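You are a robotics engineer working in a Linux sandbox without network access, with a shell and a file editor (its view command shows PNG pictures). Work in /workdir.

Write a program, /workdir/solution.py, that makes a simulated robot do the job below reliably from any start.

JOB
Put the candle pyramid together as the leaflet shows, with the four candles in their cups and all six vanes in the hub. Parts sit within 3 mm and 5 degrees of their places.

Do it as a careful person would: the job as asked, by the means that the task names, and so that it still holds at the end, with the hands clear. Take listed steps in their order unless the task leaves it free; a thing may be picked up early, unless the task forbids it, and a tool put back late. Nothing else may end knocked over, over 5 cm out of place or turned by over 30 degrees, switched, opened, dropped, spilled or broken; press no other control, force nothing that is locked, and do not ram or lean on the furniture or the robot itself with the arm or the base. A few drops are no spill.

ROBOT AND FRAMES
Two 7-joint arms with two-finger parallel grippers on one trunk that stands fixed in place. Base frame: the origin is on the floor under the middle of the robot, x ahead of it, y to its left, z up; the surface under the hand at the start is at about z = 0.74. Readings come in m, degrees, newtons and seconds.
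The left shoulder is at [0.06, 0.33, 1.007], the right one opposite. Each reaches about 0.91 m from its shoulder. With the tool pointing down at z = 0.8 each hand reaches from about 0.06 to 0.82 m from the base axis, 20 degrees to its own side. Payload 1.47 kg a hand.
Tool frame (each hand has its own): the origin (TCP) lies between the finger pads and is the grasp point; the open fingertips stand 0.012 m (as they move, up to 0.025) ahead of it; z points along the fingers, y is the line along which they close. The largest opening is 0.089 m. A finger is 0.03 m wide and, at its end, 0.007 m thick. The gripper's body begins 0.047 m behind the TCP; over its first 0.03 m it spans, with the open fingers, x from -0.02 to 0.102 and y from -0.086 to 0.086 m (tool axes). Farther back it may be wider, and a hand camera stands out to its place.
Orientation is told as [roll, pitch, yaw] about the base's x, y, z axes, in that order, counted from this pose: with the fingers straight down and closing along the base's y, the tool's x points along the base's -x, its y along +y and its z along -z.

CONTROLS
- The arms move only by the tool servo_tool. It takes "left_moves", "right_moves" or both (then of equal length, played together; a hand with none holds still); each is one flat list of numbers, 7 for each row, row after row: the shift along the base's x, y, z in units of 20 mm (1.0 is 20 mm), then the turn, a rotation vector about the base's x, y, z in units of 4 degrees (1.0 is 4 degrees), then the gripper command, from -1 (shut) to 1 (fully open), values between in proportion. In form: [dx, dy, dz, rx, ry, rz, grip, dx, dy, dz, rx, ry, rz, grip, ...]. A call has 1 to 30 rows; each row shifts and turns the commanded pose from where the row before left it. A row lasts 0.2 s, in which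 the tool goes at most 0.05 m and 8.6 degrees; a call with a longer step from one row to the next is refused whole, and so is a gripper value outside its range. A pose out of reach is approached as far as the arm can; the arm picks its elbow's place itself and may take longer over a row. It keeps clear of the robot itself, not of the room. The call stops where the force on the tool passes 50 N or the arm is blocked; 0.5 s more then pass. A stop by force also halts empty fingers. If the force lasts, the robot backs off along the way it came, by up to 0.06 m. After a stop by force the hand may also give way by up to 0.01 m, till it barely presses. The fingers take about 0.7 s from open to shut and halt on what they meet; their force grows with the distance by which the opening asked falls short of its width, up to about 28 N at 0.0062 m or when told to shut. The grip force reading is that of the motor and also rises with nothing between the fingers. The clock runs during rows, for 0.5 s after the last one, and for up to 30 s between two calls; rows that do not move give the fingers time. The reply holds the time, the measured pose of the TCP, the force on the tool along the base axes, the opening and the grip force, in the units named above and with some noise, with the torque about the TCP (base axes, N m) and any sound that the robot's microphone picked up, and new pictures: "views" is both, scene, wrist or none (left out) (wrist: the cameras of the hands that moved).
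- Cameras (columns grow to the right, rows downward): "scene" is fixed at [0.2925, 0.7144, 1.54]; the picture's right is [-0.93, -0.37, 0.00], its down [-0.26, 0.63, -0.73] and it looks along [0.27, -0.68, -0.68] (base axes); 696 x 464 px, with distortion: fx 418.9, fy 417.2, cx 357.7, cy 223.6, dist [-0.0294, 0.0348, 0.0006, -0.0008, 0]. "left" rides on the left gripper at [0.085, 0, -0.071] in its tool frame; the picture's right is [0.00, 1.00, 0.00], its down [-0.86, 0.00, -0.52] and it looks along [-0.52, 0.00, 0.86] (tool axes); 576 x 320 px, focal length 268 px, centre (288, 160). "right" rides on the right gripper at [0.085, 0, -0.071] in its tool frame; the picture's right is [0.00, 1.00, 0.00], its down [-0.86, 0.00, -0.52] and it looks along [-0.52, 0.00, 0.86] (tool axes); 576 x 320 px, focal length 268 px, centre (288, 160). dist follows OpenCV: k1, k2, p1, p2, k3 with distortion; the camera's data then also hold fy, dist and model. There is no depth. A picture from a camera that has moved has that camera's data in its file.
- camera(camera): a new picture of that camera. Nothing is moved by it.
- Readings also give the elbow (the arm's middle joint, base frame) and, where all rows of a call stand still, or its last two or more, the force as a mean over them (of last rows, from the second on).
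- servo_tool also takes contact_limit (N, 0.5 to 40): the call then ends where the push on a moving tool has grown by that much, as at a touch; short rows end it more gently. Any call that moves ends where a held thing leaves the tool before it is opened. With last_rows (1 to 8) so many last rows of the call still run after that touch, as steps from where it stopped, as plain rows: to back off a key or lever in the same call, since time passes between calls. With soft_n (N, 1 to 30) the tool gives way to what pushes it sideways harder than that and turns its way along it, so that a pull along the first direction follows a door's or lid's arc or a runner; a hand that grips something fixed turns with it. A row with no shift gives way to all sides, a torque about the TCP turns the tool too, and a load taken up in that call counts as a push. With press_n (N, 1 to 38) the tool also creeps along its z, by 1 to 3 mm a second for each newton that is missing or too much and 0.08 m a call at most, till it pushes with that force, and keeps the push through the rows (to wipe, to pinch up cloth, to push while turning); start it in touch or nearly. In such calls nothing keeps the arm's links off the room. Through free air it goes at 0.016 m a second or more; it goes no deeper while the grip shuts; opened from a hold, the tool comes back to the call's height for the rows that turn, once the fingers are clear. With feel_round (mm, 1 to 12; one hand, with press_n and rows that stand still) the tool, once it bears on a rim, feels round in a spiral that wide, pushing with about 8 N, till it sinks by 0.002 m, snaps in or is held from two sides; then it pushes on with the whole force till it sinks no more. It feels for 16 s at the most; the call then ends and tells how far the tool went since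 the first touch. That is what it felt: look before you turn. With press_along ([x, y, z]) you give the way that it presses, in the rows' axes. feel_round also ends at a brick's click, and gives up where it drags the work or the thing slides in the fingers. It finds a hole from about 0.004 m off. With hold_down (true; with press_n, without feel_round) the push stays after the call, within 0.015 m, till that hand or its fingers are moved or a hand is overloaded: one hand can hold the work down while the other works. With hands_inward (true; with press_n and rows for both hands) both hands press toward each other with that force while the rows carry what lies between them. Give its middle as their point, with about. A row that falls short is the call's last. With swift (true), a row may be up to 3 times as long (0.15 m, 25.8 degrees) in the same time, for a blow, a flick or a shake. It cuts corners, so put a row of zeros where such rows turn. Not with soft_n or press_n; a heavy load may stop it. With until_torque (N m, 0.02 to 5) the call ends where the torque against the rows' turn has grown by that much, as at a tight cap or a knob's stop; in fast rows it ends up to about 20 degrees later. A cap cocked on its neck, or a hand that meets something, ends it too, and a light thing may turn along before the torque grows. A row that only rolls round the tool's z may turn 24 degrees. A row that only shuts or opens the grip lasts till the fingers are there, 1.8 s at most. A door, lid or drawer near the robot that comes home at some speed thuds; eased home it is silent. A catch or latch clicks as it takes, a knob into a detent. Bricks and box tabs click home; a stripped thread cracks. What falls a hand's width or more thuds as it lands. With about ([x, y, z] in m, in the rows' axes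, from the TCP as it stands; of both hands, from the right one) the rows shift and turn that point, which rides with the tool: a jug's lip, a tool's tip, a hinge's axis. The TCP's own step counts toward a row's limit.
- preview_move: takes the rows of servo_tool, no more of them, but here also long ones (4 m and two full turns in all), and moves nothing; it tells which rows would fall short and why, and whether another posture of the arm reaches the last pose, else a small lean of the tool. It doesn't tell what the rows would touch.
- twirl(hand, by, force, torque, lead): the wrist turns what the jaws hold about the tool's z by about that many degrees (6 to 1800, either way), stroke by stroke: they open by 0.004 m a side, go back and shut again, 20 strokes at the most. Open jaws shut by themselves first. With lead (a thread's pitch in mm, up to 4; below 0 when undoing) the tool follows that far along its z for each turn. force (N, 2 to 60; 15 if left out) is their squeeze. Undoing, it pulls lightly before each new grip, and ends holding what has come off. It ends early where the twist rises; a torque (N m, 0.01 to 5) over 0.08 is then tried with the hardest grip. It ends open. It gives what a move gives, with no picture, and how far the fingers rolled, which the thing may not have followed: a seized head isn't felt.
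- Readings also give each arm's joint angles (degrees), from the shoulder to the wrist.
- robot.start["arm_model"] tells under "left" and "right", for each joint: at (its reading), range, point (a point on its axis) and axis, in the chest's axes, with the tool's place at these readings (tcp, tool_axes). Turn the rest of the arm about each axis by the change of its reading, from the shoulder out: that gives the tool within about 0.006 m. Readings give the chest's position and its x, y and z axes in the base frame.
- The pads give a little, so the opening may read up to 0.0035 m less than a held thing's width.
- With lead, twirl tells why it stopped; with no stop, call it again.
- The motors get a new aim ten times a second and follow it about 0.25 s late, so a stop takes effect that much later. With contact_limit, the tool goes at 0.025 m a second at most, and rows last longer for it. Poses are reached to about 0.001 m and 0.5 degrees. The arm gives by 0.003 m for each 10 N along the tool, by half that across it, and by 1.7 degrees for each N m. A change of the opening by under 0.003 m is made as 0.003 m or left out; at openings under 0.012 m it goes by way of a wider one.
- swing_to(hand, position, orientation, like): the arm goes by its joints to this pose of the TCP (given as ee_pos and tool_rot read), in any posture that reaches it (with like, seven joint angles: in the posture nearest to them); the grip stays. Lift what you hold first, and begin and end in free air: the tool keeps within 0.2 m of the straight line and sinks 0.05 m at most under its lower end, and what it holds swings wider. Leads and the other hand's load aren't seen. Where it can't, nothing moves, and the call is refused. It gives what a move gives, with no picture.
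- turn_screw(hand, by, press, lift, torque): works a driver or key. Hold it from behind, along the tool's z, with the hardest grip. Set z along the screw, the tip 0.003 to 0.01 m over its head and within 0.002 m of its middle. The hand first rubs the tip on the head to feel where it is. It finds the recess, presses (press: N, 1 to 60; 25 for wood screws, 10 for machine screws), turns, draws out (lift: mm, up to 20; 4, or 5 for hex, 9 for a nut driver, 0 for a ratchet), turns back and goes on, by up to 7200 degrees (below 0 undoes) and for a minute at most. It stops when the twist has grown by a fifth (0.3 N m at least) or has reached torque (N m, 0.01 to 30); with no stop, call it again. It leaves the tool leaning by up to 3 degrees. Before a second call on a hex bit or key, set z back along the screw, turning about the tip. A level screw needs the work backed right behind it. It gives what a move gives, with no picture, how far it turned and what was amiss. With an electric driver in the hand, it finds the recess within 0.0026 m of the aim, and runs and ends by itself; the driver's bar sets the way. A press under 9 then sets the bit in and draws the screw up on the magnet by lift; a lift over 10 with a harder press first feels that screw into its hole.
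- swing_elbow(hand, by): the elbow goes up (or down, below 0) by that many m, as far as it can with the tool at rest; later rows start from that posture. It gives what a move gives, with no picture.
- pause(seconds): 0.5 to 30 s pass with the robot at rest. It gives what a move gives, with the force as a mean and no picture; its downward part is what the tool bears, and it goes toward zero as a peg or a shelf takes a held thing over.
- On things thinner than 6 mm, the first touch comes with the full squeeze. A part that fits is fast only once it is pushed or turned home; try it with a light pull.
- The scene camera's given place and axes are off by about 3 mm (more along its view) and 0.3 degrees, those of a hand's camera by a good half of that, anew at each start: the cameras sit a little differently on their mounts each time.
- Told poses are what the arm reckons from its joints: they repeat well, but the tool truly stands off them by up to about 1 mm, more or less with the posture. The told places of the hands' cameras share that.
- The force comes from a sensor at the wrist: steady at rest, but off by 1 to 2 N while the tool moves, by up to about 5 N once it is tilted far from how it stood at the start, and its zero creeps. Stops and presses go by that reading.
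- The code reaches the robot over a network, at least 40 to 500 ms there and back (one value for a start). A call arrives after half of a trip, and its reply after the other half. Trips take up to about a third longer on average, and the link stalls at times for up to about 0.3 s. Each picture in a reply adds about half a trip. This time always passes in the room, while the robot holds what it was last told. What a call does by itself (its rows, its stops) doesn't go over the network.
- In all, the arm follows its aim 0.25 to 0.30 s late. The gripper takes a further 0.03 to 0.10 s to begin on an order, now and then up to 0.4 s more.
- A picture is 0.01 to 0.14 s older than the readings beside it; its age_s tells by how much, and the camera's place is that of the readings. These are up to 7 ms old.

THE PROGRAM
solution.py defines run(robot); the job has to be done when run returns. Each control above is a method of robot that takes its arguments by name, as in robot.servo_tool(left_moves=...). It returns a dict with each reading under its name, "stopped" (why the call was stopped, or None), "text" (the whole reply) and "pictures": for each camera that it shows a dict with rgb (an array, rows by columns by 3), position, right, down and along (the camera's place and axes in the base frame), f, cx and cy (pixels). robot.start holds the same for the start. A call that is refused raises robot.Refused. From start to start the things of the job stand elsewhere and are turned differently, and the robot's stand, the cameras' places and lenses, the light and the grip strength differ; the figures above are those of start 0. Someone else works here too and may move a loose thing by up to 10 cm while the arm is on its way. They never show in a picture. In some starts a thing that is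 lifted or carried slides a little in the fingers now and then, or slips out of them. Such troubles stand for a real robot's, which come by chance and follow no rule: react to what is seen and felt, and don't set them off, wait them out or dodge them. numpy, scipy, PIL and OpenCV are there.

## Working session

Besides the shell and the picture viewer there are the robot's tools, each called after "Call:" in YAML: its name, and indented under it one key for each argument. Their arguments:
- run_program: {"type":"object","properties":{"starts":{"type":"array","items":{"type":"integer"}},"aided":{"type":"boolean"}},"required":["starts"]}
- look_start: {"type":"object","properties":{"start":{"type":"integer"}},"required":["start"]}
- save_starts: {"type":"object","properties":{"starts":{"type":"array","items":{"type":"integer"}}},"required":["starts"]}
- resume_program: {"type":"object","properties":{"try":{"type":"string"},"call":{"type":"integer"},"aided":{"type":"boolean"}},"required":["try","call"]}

Start 0 reads:
time: 0.0
left_ee_pos: [0.3847, 0.0737, 1.0931]
left_tool_rot: [0.0, 0.1, 0.0]
left_wrist_force: [0.0, 0.0, 0.0]
left_wrist_torque: [0.0, 0.0, 0.0]
left_gripper_width: 0.0888
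left_finger_force: 0.1
left_joint angles: [46.6, -12.5, -7.2, 109.3, -1.5, 83.2, -140.3]
left_elbow: [0.056, 0.3439, 1.3042]
right_ee_pos: [0.4243, -0.3239, 1.008]
right_tool_rot: [0.0, -0.1, 0.0]
right_wrist_force: [0.0, 0.0, 0.0]
right_wrist_torque: [0.0, 0.0, 0.0]
right_gripper_width: 0.0888
right_finger_force: 0.1
right_joint angles: [-58.6, -35.6, 47.9, 130.4, 26.3, 76.7, 156.9]
right_elbow: [0.019, -0.1889, 1.2661]
chest position: [0.0, 0.0001, 1.007]
chest axes: [[1.0, -0.0002, 0.0], [0.0002, 1.0, 0.0], [0.0, 0.0, 1.0]]
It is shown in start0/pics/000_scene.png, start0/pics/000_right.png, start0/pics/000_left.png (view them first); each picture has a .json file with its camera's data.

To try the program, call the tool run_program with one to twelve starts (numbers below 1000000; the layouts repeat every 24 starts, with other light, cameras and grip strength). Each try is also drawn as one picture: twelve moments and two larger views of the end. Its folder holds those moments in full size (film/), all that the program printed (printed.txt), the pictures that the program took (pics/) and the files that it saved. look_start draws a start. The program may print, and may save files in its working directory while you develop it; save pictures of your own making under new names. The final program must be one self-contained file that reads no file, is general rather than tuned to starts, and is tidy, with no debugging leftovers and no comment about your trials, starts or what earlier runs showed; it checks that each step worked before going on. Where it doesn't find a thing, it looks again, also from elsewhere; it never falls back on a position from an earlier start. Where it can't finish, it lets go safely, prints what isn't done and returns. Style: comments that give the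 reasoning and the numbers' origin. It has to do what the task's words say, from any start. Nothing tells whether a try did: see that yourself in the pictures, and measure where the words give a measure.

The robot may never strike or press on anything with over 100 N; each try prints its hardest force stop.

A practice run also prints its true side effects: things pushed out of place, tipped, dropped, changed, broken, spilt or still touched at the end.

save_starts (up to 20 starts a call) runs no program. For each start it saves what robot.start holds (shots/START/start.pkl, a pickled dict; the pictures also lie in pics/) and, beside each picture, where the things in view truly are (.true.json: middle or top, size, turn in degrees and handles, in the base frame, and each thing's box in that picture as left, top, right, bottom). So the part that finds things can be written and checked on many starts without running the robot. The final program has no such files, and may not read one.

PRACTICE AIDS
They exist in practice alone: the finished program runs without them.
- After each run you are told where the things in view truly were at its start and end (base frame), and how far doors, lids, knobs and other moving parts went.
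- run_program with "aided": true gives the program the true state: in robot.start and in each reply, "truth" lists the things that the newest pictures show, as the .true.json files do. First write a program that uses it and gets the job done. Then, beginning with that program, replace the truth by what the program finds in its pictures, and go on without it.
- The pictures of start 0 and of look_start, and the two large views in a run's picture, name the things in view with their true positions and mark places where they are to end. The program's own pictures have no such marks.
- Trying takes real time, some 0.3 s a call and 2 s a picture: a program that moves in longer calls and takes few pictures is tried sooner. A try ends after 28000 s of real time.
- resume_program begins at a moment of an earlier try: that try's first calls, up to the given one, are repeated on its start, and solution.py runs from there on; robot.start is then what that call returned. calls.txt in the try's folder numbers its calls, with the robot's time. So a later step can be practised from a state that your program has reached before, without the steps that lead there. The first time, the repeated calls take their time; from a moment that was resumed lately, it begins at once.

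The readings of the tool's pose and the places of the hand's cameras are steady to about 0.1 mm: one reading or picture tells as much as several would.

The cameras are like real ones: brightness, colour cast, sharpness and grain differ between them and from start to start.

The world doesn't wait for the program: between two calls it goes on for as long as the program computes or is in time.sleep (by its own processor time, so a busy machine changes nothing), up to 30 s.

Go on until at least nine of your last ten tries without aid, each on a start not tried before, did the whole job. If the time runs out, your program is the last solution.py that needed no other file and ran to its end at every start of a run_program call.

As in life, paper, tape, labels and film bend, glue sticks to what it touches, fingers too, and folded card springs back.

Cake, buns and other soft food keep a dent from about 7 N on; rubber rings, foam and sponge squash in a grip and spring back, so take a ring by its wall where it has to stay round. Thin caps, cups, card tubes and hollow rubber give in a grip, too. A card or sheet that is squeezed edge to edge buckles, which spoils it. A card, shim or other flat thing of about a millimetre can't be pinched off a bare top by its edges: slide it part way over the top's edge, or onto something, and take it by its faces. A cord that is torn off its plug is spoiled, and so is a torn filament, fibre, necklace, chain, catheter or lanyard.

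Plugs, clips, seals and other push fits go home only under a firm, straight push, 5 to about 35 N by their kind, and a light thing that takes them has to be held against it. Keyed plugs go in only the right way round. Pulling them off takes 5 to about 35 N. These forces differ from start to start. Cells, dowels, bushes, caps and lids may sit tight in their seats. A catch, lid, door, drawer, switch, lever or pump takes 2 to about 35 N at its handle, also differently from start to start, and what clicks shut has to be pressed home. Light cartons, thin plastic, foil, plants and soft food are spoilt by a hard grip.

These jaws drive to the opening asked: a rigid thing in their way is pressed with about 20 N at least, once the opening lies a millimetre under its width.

```bash
cd /workdir; ls -laR . | head -50; cat start0/pics/*.json; nproc; free -g
```

```text
.:
total 16
drwxr-xr-x  4 agent agent 4096 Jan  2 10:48 .
drwxr-xr-x 22 root  root  4096 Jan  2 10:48 ..
drwxr-xr-x  2 agent agent 4096 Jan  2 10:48 pics
drwxr-xr-x  3 agent agent 4096 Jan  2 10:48 start0

./pics:
total 8
drwxr-xr-x 2 agent agent 4096 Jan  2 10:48 .
drwxr-xr-x 4 agent agent 4096 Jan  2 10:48 ..

./start0:
total 12
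drwxr-xr-x 3 agent agent 4096 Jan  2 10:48 .
drwxr-xr-x 4 agent agent 4096 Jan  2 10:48 ..
drwxr-xr-x 2 agent agent 4096 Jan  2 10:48 pics

./start0/pics:
total 940
drwxr-xr-x 2 agent agent   4096 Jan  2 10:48 .
drwxr-xr-x 3 agent agent   4096 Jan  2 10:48 ..
-rw-r--r-- 1 agent agent    194 Jan  1  1970 000_left.json
-rw-r--r-- 1 agent agent 273509 Jan  1  1970 000_left.png
-rw-r--r-- 1 agent agent    196 Jan  1  1970 000_right.json
-rw-r--r-- 1 agent agent 223074 Jan  1  1970 000_right.png
-rw-r--r-- 1 agent agent    273 Jan  1  1970 000_scene.json
-rw-r--r-- 1 agent agent 438930 Jan  1  1970 000_scene.png
{"position": [0.3006, 0.0753, 1.164], "right": [-0.0006, 1.0, 0.0007], "down": [0.8571, 0.0001, 0.5152], "along": [0.5152, 0.0009, -0.8571], "f": 268.4, "cx": 288.0, "cy": 160.0, "age_s": 0.031}{"position": [0.3389, -0.3247, 1.0795], "right": [-0.0011, 1.0, 0.0006], "down": [0.8558, 0.0007, 0.5173], "along": [0.5173, 0.0012, -0.8558], "f": 268.4, "cx": 288.0, "cy": 160.0, "age_s": 0.043}{"position": [0.2925, 0.7144, 1.54], "right": [-0.9276, -0.3736, 0.0], "down": [-0.2554, 0.634, -0.73], "along": [0.2727, -0.6771, -0.6835], "f": 418.9, "cx": 357.7, "cy": 223.6, "fy": 417.2, "dist": [-0.0294, 0.0348, 0.0006, -0.0008, 0], "model": "radial", "age_s": 0.035}2
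               total        used        free      shared  buff/cache   available
Mem:               3           0           3           0           0           3
Swap:              0           0           0
```

View /workdir/start0/pics/000_scene.png

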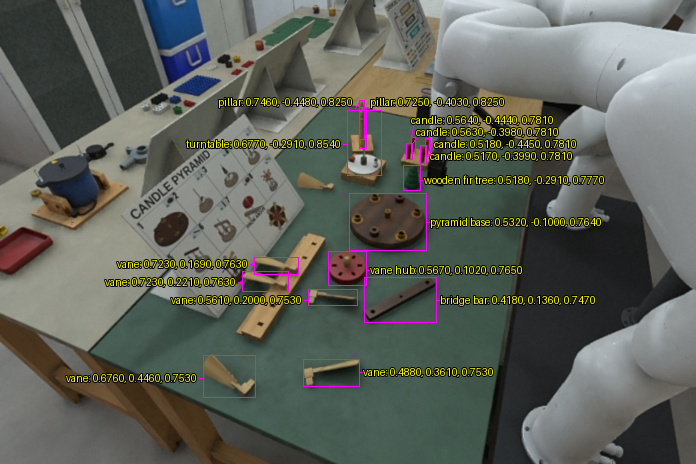

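View /workdir/start0/pics/000_right.png

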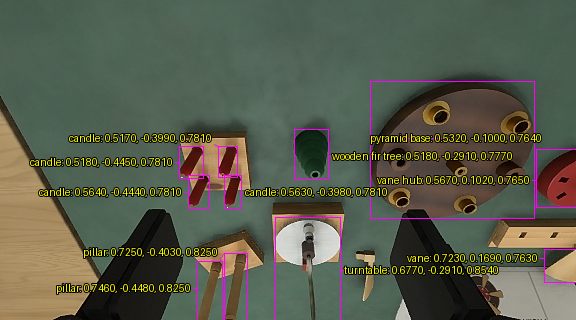

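View /workdir/start0/pics/000_left.png

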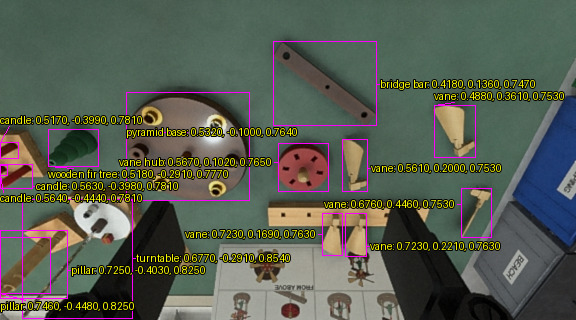

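Call:
save_starts:
  starts: [0,1,2,3,4,5,6,7,8,9,10,11]

```text
shots/0: start.pkl, pics/000_scene.true.json, pics/000_right.true.json, pics/000_left.true.json
shots/1: start.pkl, pics/000_scene.true.json, pics/000_right.true.json, pics/000_left.true.json
shots/2: start.pkl, pics/000_scene.true.json, pics/000_right.true.json, pics/000_left.true.json
shots/3: start.pkl, pics/000_scene.true.json, pics/000_right.true.json, pics/000_left.true.json
shots/4: start.pkl, pics/000_scene.true.json, pics/000_right.true.json, pics/000_left.true.json
shots/5: start.pkl, pics/000_scene.true.json, pics/000_right.true.json, pics/000_left.true.json
shots/6: start.pkl, pics/000_scene.true.json, pics/000_right.true.json, pics/000_left.true.json
shots/7: start.pkl, pics/000_scene.true.json, pics/000_right.true.json, pics/000_left.true.json
shots/8: start.pkl, pics/000_scene.true.json, pics/000_right.true.json, pics/000_left.true.json
shots/9: start.pkl, pics/000_scene.true.json, pics/000_right.true.json, pics/000_left.true.json
shots/10: start.pkl, pics/000_scene.true.json, pics/000_right.true.json, pics/000_left.true.json
shots/11: start.pkl, pics/000_scene.true.json, pics/000_right.true.json, pics/000_left.true.json
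```

Call:
look_start:
  start: 1

```text
time: 0.0
left_ee_pos: [0.3894, 0.0415, 1.0955]
left_tool_rot: [0.0, 0.0, 0.0]
left_wrist_force: [0.0, 0.0, 0.0]
left_wrist_torque: [0.0, 0.0, 0.0]
left_gripper_width: 0.0888
left_finger_force: 0.1
left_joint angles: [35.9, -7.7, 4.8, 104.3, 0.6, 83.5, -139.4]
left_elbow: [0.0679, 0.3189, 1.304]
right_ee_pos: [0.4103, -0.2853, 1.0932]
right_tool_rot: [0.0, 0.0, 0.0]
right_wrist_force: [0.0, 0.0, 0.0]
right_wrist_torque: [0.0, 0.0, 0.0]
right_gripper_width: 0.0888
right_finger_force: 0.1
right_joint angles: [86.4, -49.4, -48.6, 116.7, -35.3, 99.0, -136.3]
right_elbow: [0.0869, -0.5321, 1.2241]
chest position: [-0.0, 0.0, 1.007]
chest axes: [[1.0, -0.0002, 0.0], [0.0002, 1.0, 0.0], [0.0, 0.0, 1.0]]
pictures: runs/002_start1/pics/000_scene.png, runs/002_start1/pics/000_right.png, runs/002_start1/pics/000_left.png
```

```bash
cd /workdir; ls shots/0 shots/0/pics; cat shots/0/pics/000_scene.true.json; echo; python3 -c "
import pickle
d=pickle.load(open('shots/0/start.pkl','rb'))
for k,v in d.items():
    if k=='pictures':
        for kk,vv in v.items(): print(kk,{a:(b if a!='rgb' else b.shape) for a,b in vv.items()})
    else: print(k,':',v)
"
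```

```text
shots/0:
pics
start.pkl

shots/0/pics:
000_left.json
000_left.png
000_left.true.json
000_right.json
000_right.png
000_right.true.json
000_scene.json
000_scene.png
000_scene.true.json
{"time_s": 0.0, "things": [{"name": "pyramid base", "centre": [0.532, -0.1, 0.764], "size": [0.21, 0.21, 0.047], "yaw": -97.0, "tilt": 0, "foot_top_z": [0.74, 0.787], "box": [349, 193, 426, 250]}, {"name": "turntable", "centre": [0.677, -0.291, 0.854], "size": [0.104, 0.104, 0.217], "yaw": -89.0, "tilt": 0, "foot_top_z": [0.746, 0.963], "box": [347, 110, 381, 175]}, {"name": "wooden fir tree", "centre": [0.518, -0.291, 0.777], "size": [0.048, 0.048, 0.075], "yaw": 148.0, "tilt": 0, "foot_top_z": [0.74, 0.815], "box": [403, 165, 420, 190]}, {"name": "pillar", "centre": [0.725, -0.403, 0.825], "size": [0.018, 0.018, 0.159], "yaw": -65.0, "tilt": 0, "foot_top_z": [0.746, 0.905], "box": [359, 107, 366, 148]}, {"name": "pillar", "centre": [0.746, -0.448, 0.825], "size": [0.018, 0.018, 0.159], "yaw": -65.0, "tilt": 0, "foot_top_z": [0.746, 0.905], "box": [359, 100, 364, 139]}, {"name": "bridge bar", "centre": [0.418, 0.136, 0.747], "size": [0.188, 0.024, 0.014], "yaw": 54.0, "tilt": 0, "foot_top_z": [0.74, 0.754], "box": [364, 277, 436, 322]}, {"name": "candle", "centre": [0.517, -0.399, 0.781], "size": [0.014, 0.014, 0.07], "yaw": -89.0, "tilt": 0, "foot_top_z": [0.746, 0.816], "box": [420, 145, 426, 163]}, {"name": "candle", "centre": [0.563, -0.398, 0.781], "size": [0.014, 0.014, 0.07], "yaw": -89.0, "tilt": 0, "foot_top_z": [0.746, 0.816], "box": [406, 143, 412, 159]}, {"name": "candle", "centre": [0.518, -0.445, 0.781], "size": [0.014, 0.014, 0.07], "yaw": -89.0, "tilt": 0, "foot_top_z": [0.746, 0.816], "box": [425, 138, 430, 155]}, {"name": "candle", "centre": [0.564, -0.444, 0.781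], "size": [0.014, 0.014, 0.07], "yaw": -89.0, "tilt": 0, "foot_top_z": [0.746, 0.816], "box": [411, 137, 415, 153]}, {"name": "vane hub", "centre": [0.567, 0.102, 0.765], "size": [0.092, 0.092, 0.05], "yaw": -98.0, "tilt": 0, "foot_top_z": [0.74, 0.79], "box": [328, 251, 366, 285]}, {"name": "vane", "centre": [0.676, 0.446, 0.753], "size": [0.111, 0.041, 0.039], "yaw": -10.0, "tilt": 80, "foot_top_z": [0.723, 0.782], "box": [203, 355, 255, 397]}, {"name": "vane", "centre": [0.561, 0.2, 0.753], "size": [0.111, 0.041, 0.039], "yaw": -171.0, "tilt": 80, "foot_top_z": [0.723, 0.782], "box": [308, 289, 357, 305]}, {"name": "vane", "centre": [0.723, 0.221, 0.763], "size": [0.111, 0.041, 0.039], "yaw": 0.0, "tilt": 3, "foot_top_z": [0.741, 0.786], "box": [242, 271, 288, 291]}, {"name": "vane", "centre": [0.723, 0.169, 0.763], "size": [0.111, 0.041, 0.039], "yaw": 0.0, "tilt": 3, "foot_top_z": [0.741, 0.786], "box": [254, 257, 298, 274]}, {"name": "vane", "centre": [0.488, 0.361, 0.753], "size": [0.111, 0.041, 0.039], "yaw": -148.0, "tilt": 80, "foot_top_z": [0.723, 0.782], "box": [303, 359, 359, 386]}]}
stopped : None
text : time: 0.0
left_ee_pos: [0.3847, 0.0737, 1.0931]
left_tool_rot: [0.0, 0.1, 0.0]
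left_wrist_force: [0.0, 0.0, 0.0]
left_wrist_torque: [0.0, 0.0, 0.0]
left_gripper_width: 0.0888
left_finger_force: 0.1
left_joint angles: [46.6, -12.5, -7.2, 109.3, -1.5, 83.2, -140.3]
left_elbow: [0.056, 0.3439, 1.3042]
right_ee_pos: [0.4243, -0.3239, 1.008]
right_tool_rot: [0.0, -0.1, 0.0]
right_wrist_force: [0.0, 0.0, 0.0]
right_wrist_torque: [0.0, 0.0, 0.0]
right_gripper_width: 0.0888
right_finger_force: 0.1
right_joint angles: [-58.6, -35.6, 47.9, 130.4, 26.3, 76.7, 156.9]
right_elbow: [0.019, -0.1889, 1.2661]
chest position: [0.0, 0.0001, 1.007]
chest axes: [[1.0, -0.0002, 0.0], [0.0002, 1.0, 0.0], [0.0, 0.0, 1.0]]
time : 0.0
left_ee_pos : [0.3847, 0.0737, 1.0931]
left_tool_rot : [0.0, 0.1, 0.0]
left_wrist_force : [0.0, 0.0, 0.0]
left_wrist_torque : [0.0, 0.0, 0.0]
left_gripper_width : 0.0888
left_finger_force : 0.1
left_joint angles : [46.6, -12.5, -7.2, 109.3, -1.5, 83.2, -140.3]
left_elbow : [0.056, 0.3439, 1.3042]
right_ee_pos : [0.4243, -0.3239, 1.008]
right_tool_rot : [0.0, -0.1, 0.0]
right_wrist_force : [0.0, 0.0, 0.0]
right_wrist_torque : [0.0, 0.0, 0.0]
right_gripper_width : 0.0888
right_finger_force : 0.1
right_joint angles : [-58.6, -35.6, 47.9, 130.4, 26.3, 76.7, 156.9]
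right_elbow : [0.019, -0.1889, 1.2661]
chest position : [0.0, 0.0001, 1.007]
chest axes : [[1.0, -0.0002, 0.0], [0.0002, 1.0, 0.0], [0.0, 0.0, 1.0]]
scene {'position': array([0.2925, 0.7144, 1.54  ]), 'right': array([-0.9276, -0.3736,  0.    ]), 'down': array([-0.2554,  0.634 , -0.73  ]), 'along': array([ 0.2727, -0.6771, -0.6835]), 'f': 418.9, 'cx': 357.7, 'cy': 223.6, 'fy': 417.2, 'dist': array([-0.0294,  0.0348,  0.0006, -0.0008,  0.    ]), 'model': 'radial', 'age_s': 0.035, 'rgb': (464, 696, 3)}
right {'position': array([ 0.3389, -0.3247,  1.0795]), 'right': array([-1.1e-03,  1.0e+00,  6.0e-04]), 'down': array([8.558e-01, 7.000e-04, 5.173e-01]), 'along': array([ 0.5173,  0.0012, -0.8558]), 'f': 268.4, 'cx': 288.0, 'cy': 160.0, 'age_s': 0.043, 'rgb': (320, 576, 3)}
left {'position': array([0.3006, 0.0753, 1.164 ]), 'right': array([-6.e-04,  1.e+00,  7.e-04]), 'down': array([8.571e-01, 1.000e-04, 5.152e-01]), 'along': array([ 0.5152,  0.0009, -0.8571]), 'f': 268.4, 'cx': 288.0, 'cy': 160.0, 'age_s': 0.031, 'rgb': (320, 576, 3)}
arm_model : {'left': {'at': [46.57, -12.5, -7.24, 109.29, -1.54, 83.17, -140.32], 'range': [[-175.0, 175.0], [-116.0, 118.0], [-175.0, 175.0], [-3.0, 181.0], [-175.0, 175.0], [-95.0, 178.0], [-175.0, 175.0]], 'point': [[0.06, 0.33, 0.0], [0.06, 0.33, 0.0], [0.0164, 0.376, 0.2861], [0.0562, 0.3437, 0.2973], [0.3263, 0.1222, 0.3332], [0.3263, 0.1222, 0.3332], [0.3847, 0.0737, 0.2361]], 'axis': [[0.0, 0.0, -1.0], [0.7262, 0.6875, 0.0], [0.1488, -0.1572, -0.9763], [0.6359, 0.7713, -0.0273], [-0.764, 0.634, 0.1198], [0.6386, 0.7695, -0.0006], [0.0011, -0.0001, 1.0]], 'slides': [False, False, False, False, False, False, False], 'tcp': [0.3845, 0.0737, 0.0863], 'tool_axes': [[-1.0, 0.0001, 0.0011], [0.0001, 1.0, 0.0001], [-0.0011, 0.0001, -1.0]]}, 'right':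 {'at': [-58.56, -35.56, 47.86, 130.37, 26.34, 76.66, 156.89], 'range': [[-175.0, 175.0], [-116.0, 118.0], [-175.0, 175.0], [-3.0, 181.0], [-175.0, 175.0], [-95.0, 178.0], [-175.0, 175.0]], 'point': [[0.06, -0.33, 0.0], [0.06, -0.33, 0.0], [-0.0289, -0.1846, 0.2384], [0.0193, -0.1888, 0.2588], [0.3541, -0.2941, 0.2478], [0.3541, -0.2941, 0.2478], [0.4241, -0.3238, 0.1508]], 'axis': [[0.0, 0.0, 1.0], [0.8532, 0.5217, 0.0], [-0.3034, 0.4962, 0.8135], [0.2577, 0.8647, -0.4313], [0.8954, -0.3814, -0.2297], [0.392, 0.9199, 0.0006], [0.0011, 0.0002, -1.0]], 'slides': [False, False, False, False, False, False, False], 'tcp': [0.4243, -0.3238, 0.001], 'tool_axes': [[-1.0, -0.0005, -0.0011], [-0.0005, 1.0, 0.0002], [0.0011, 0.0002, -1.0]]}}
```

View /workdir/runs/002_start1/pics/000_scene.png

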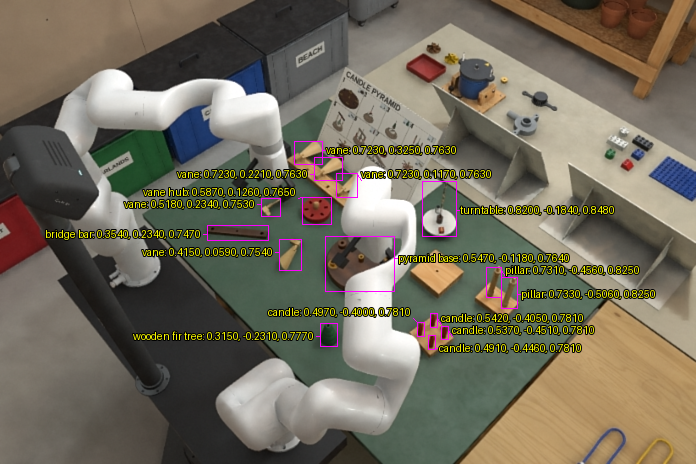

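Call:
save_starts:
  starts: [12,13,14,15,16,17,18,19,20,21,22,23]

```text
shots/12: start.pkl, pics/000_scene.true.json, pics/000_right.true.json, pics/000_left.true.json
shots/13: start.pkl, pics/000_scene.true.json, pics/000_right.true.json, pics/000_left.true.json
shots/14: start.pkl, pics/000_scene.true.json, pics/000_right.true.json, pics/000_left.true.json
shots/15: start.pkl, pics/000_scene.true.json, pics/000_right.true.json, pics/000_left.true.json
shots/16: start.pkl, pics/000_scene.true.json, pics/000_right.true.json, pics/000_left.true.json
shots/17: start.pkl, pics/000_scene.true.json, pics/000_right.true.json, pics/000_left.true.json
shots/18: start.pkl, pics/000_scene.true.json, pics/000_right.true.json, pics/000_left.true.json
shots/19: start.pkl, pics/000_scene.true.json, pics/000_right.true.json, pics/000_left.true.json
shots/20: start.pkl, pics/000_scene.true.json, pics/000_right.true.json, pics/000_left.true.json
shots/21: start.pkl, pics/000_scene.true.json, pics/000_right.true.json, pics/000_left.true.json
shots/22: start.pkl, pics/000_scene.true.json, pics/000_right.true.json, pics/000_left.true.json
shots/23: start.pkl, pics/000_scene.true.json, pics/000_right.true.json, pics/000_left.true.json
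```

```bash
cd /workdir; mkdir -p tmp; cat > tmp/mont.py <<'E'
import sys,cv2,numpy as np
def mont(fs,out,cols=2,scale=1):
    ims=[cv2.imread(f) if isinstance(f,str) else f for f in fs]
    ims=[cv2.resize(i,None,fx=scale,fy=scale,interpolation=cv2.INTER_CUBIC) for i in ims]
    h=max(i.shape[0] for i in ims);w=max(i.shape[1] for i in ims)
    rows=(len(ims)+cols-1)//cols
    M=np.zeros((h*rows,w*cols,3),np.uint8)
    for k,i in enumerate(ims):
        M[k//cols*h:k//cols*h+i.shape[0],k%cols*w:k%cols*w+i.shape[1]]=i
    cv2.imwrite(out,M)
if __name__=='__main__':
    mont(sys.argv[4:],sys.argv[1],int(sys.argv[2]),float(sys.argv[3]))
E
python3 tmp/mont.py tmp/m1.png 2 1 shots/{0,1,2,3,4,5}/pics/000_scene.png;python3 tmp/mont.py tmp/m2.png 2 1 shots/{6,7,8,9,10,11}/pics/000_scene.png; python3 -c "import cv2,scipy,numpy,sys;print(cv2.__version__,scipy.__version__,numpy.__version__,sys.version)"; pip list 2>/dev/null
```

```text
4.12.0 1.16.1 2.3.5 3.13.15 (main, Aug  5 2026, 12:25:43) [GCC 15.3.0]
```

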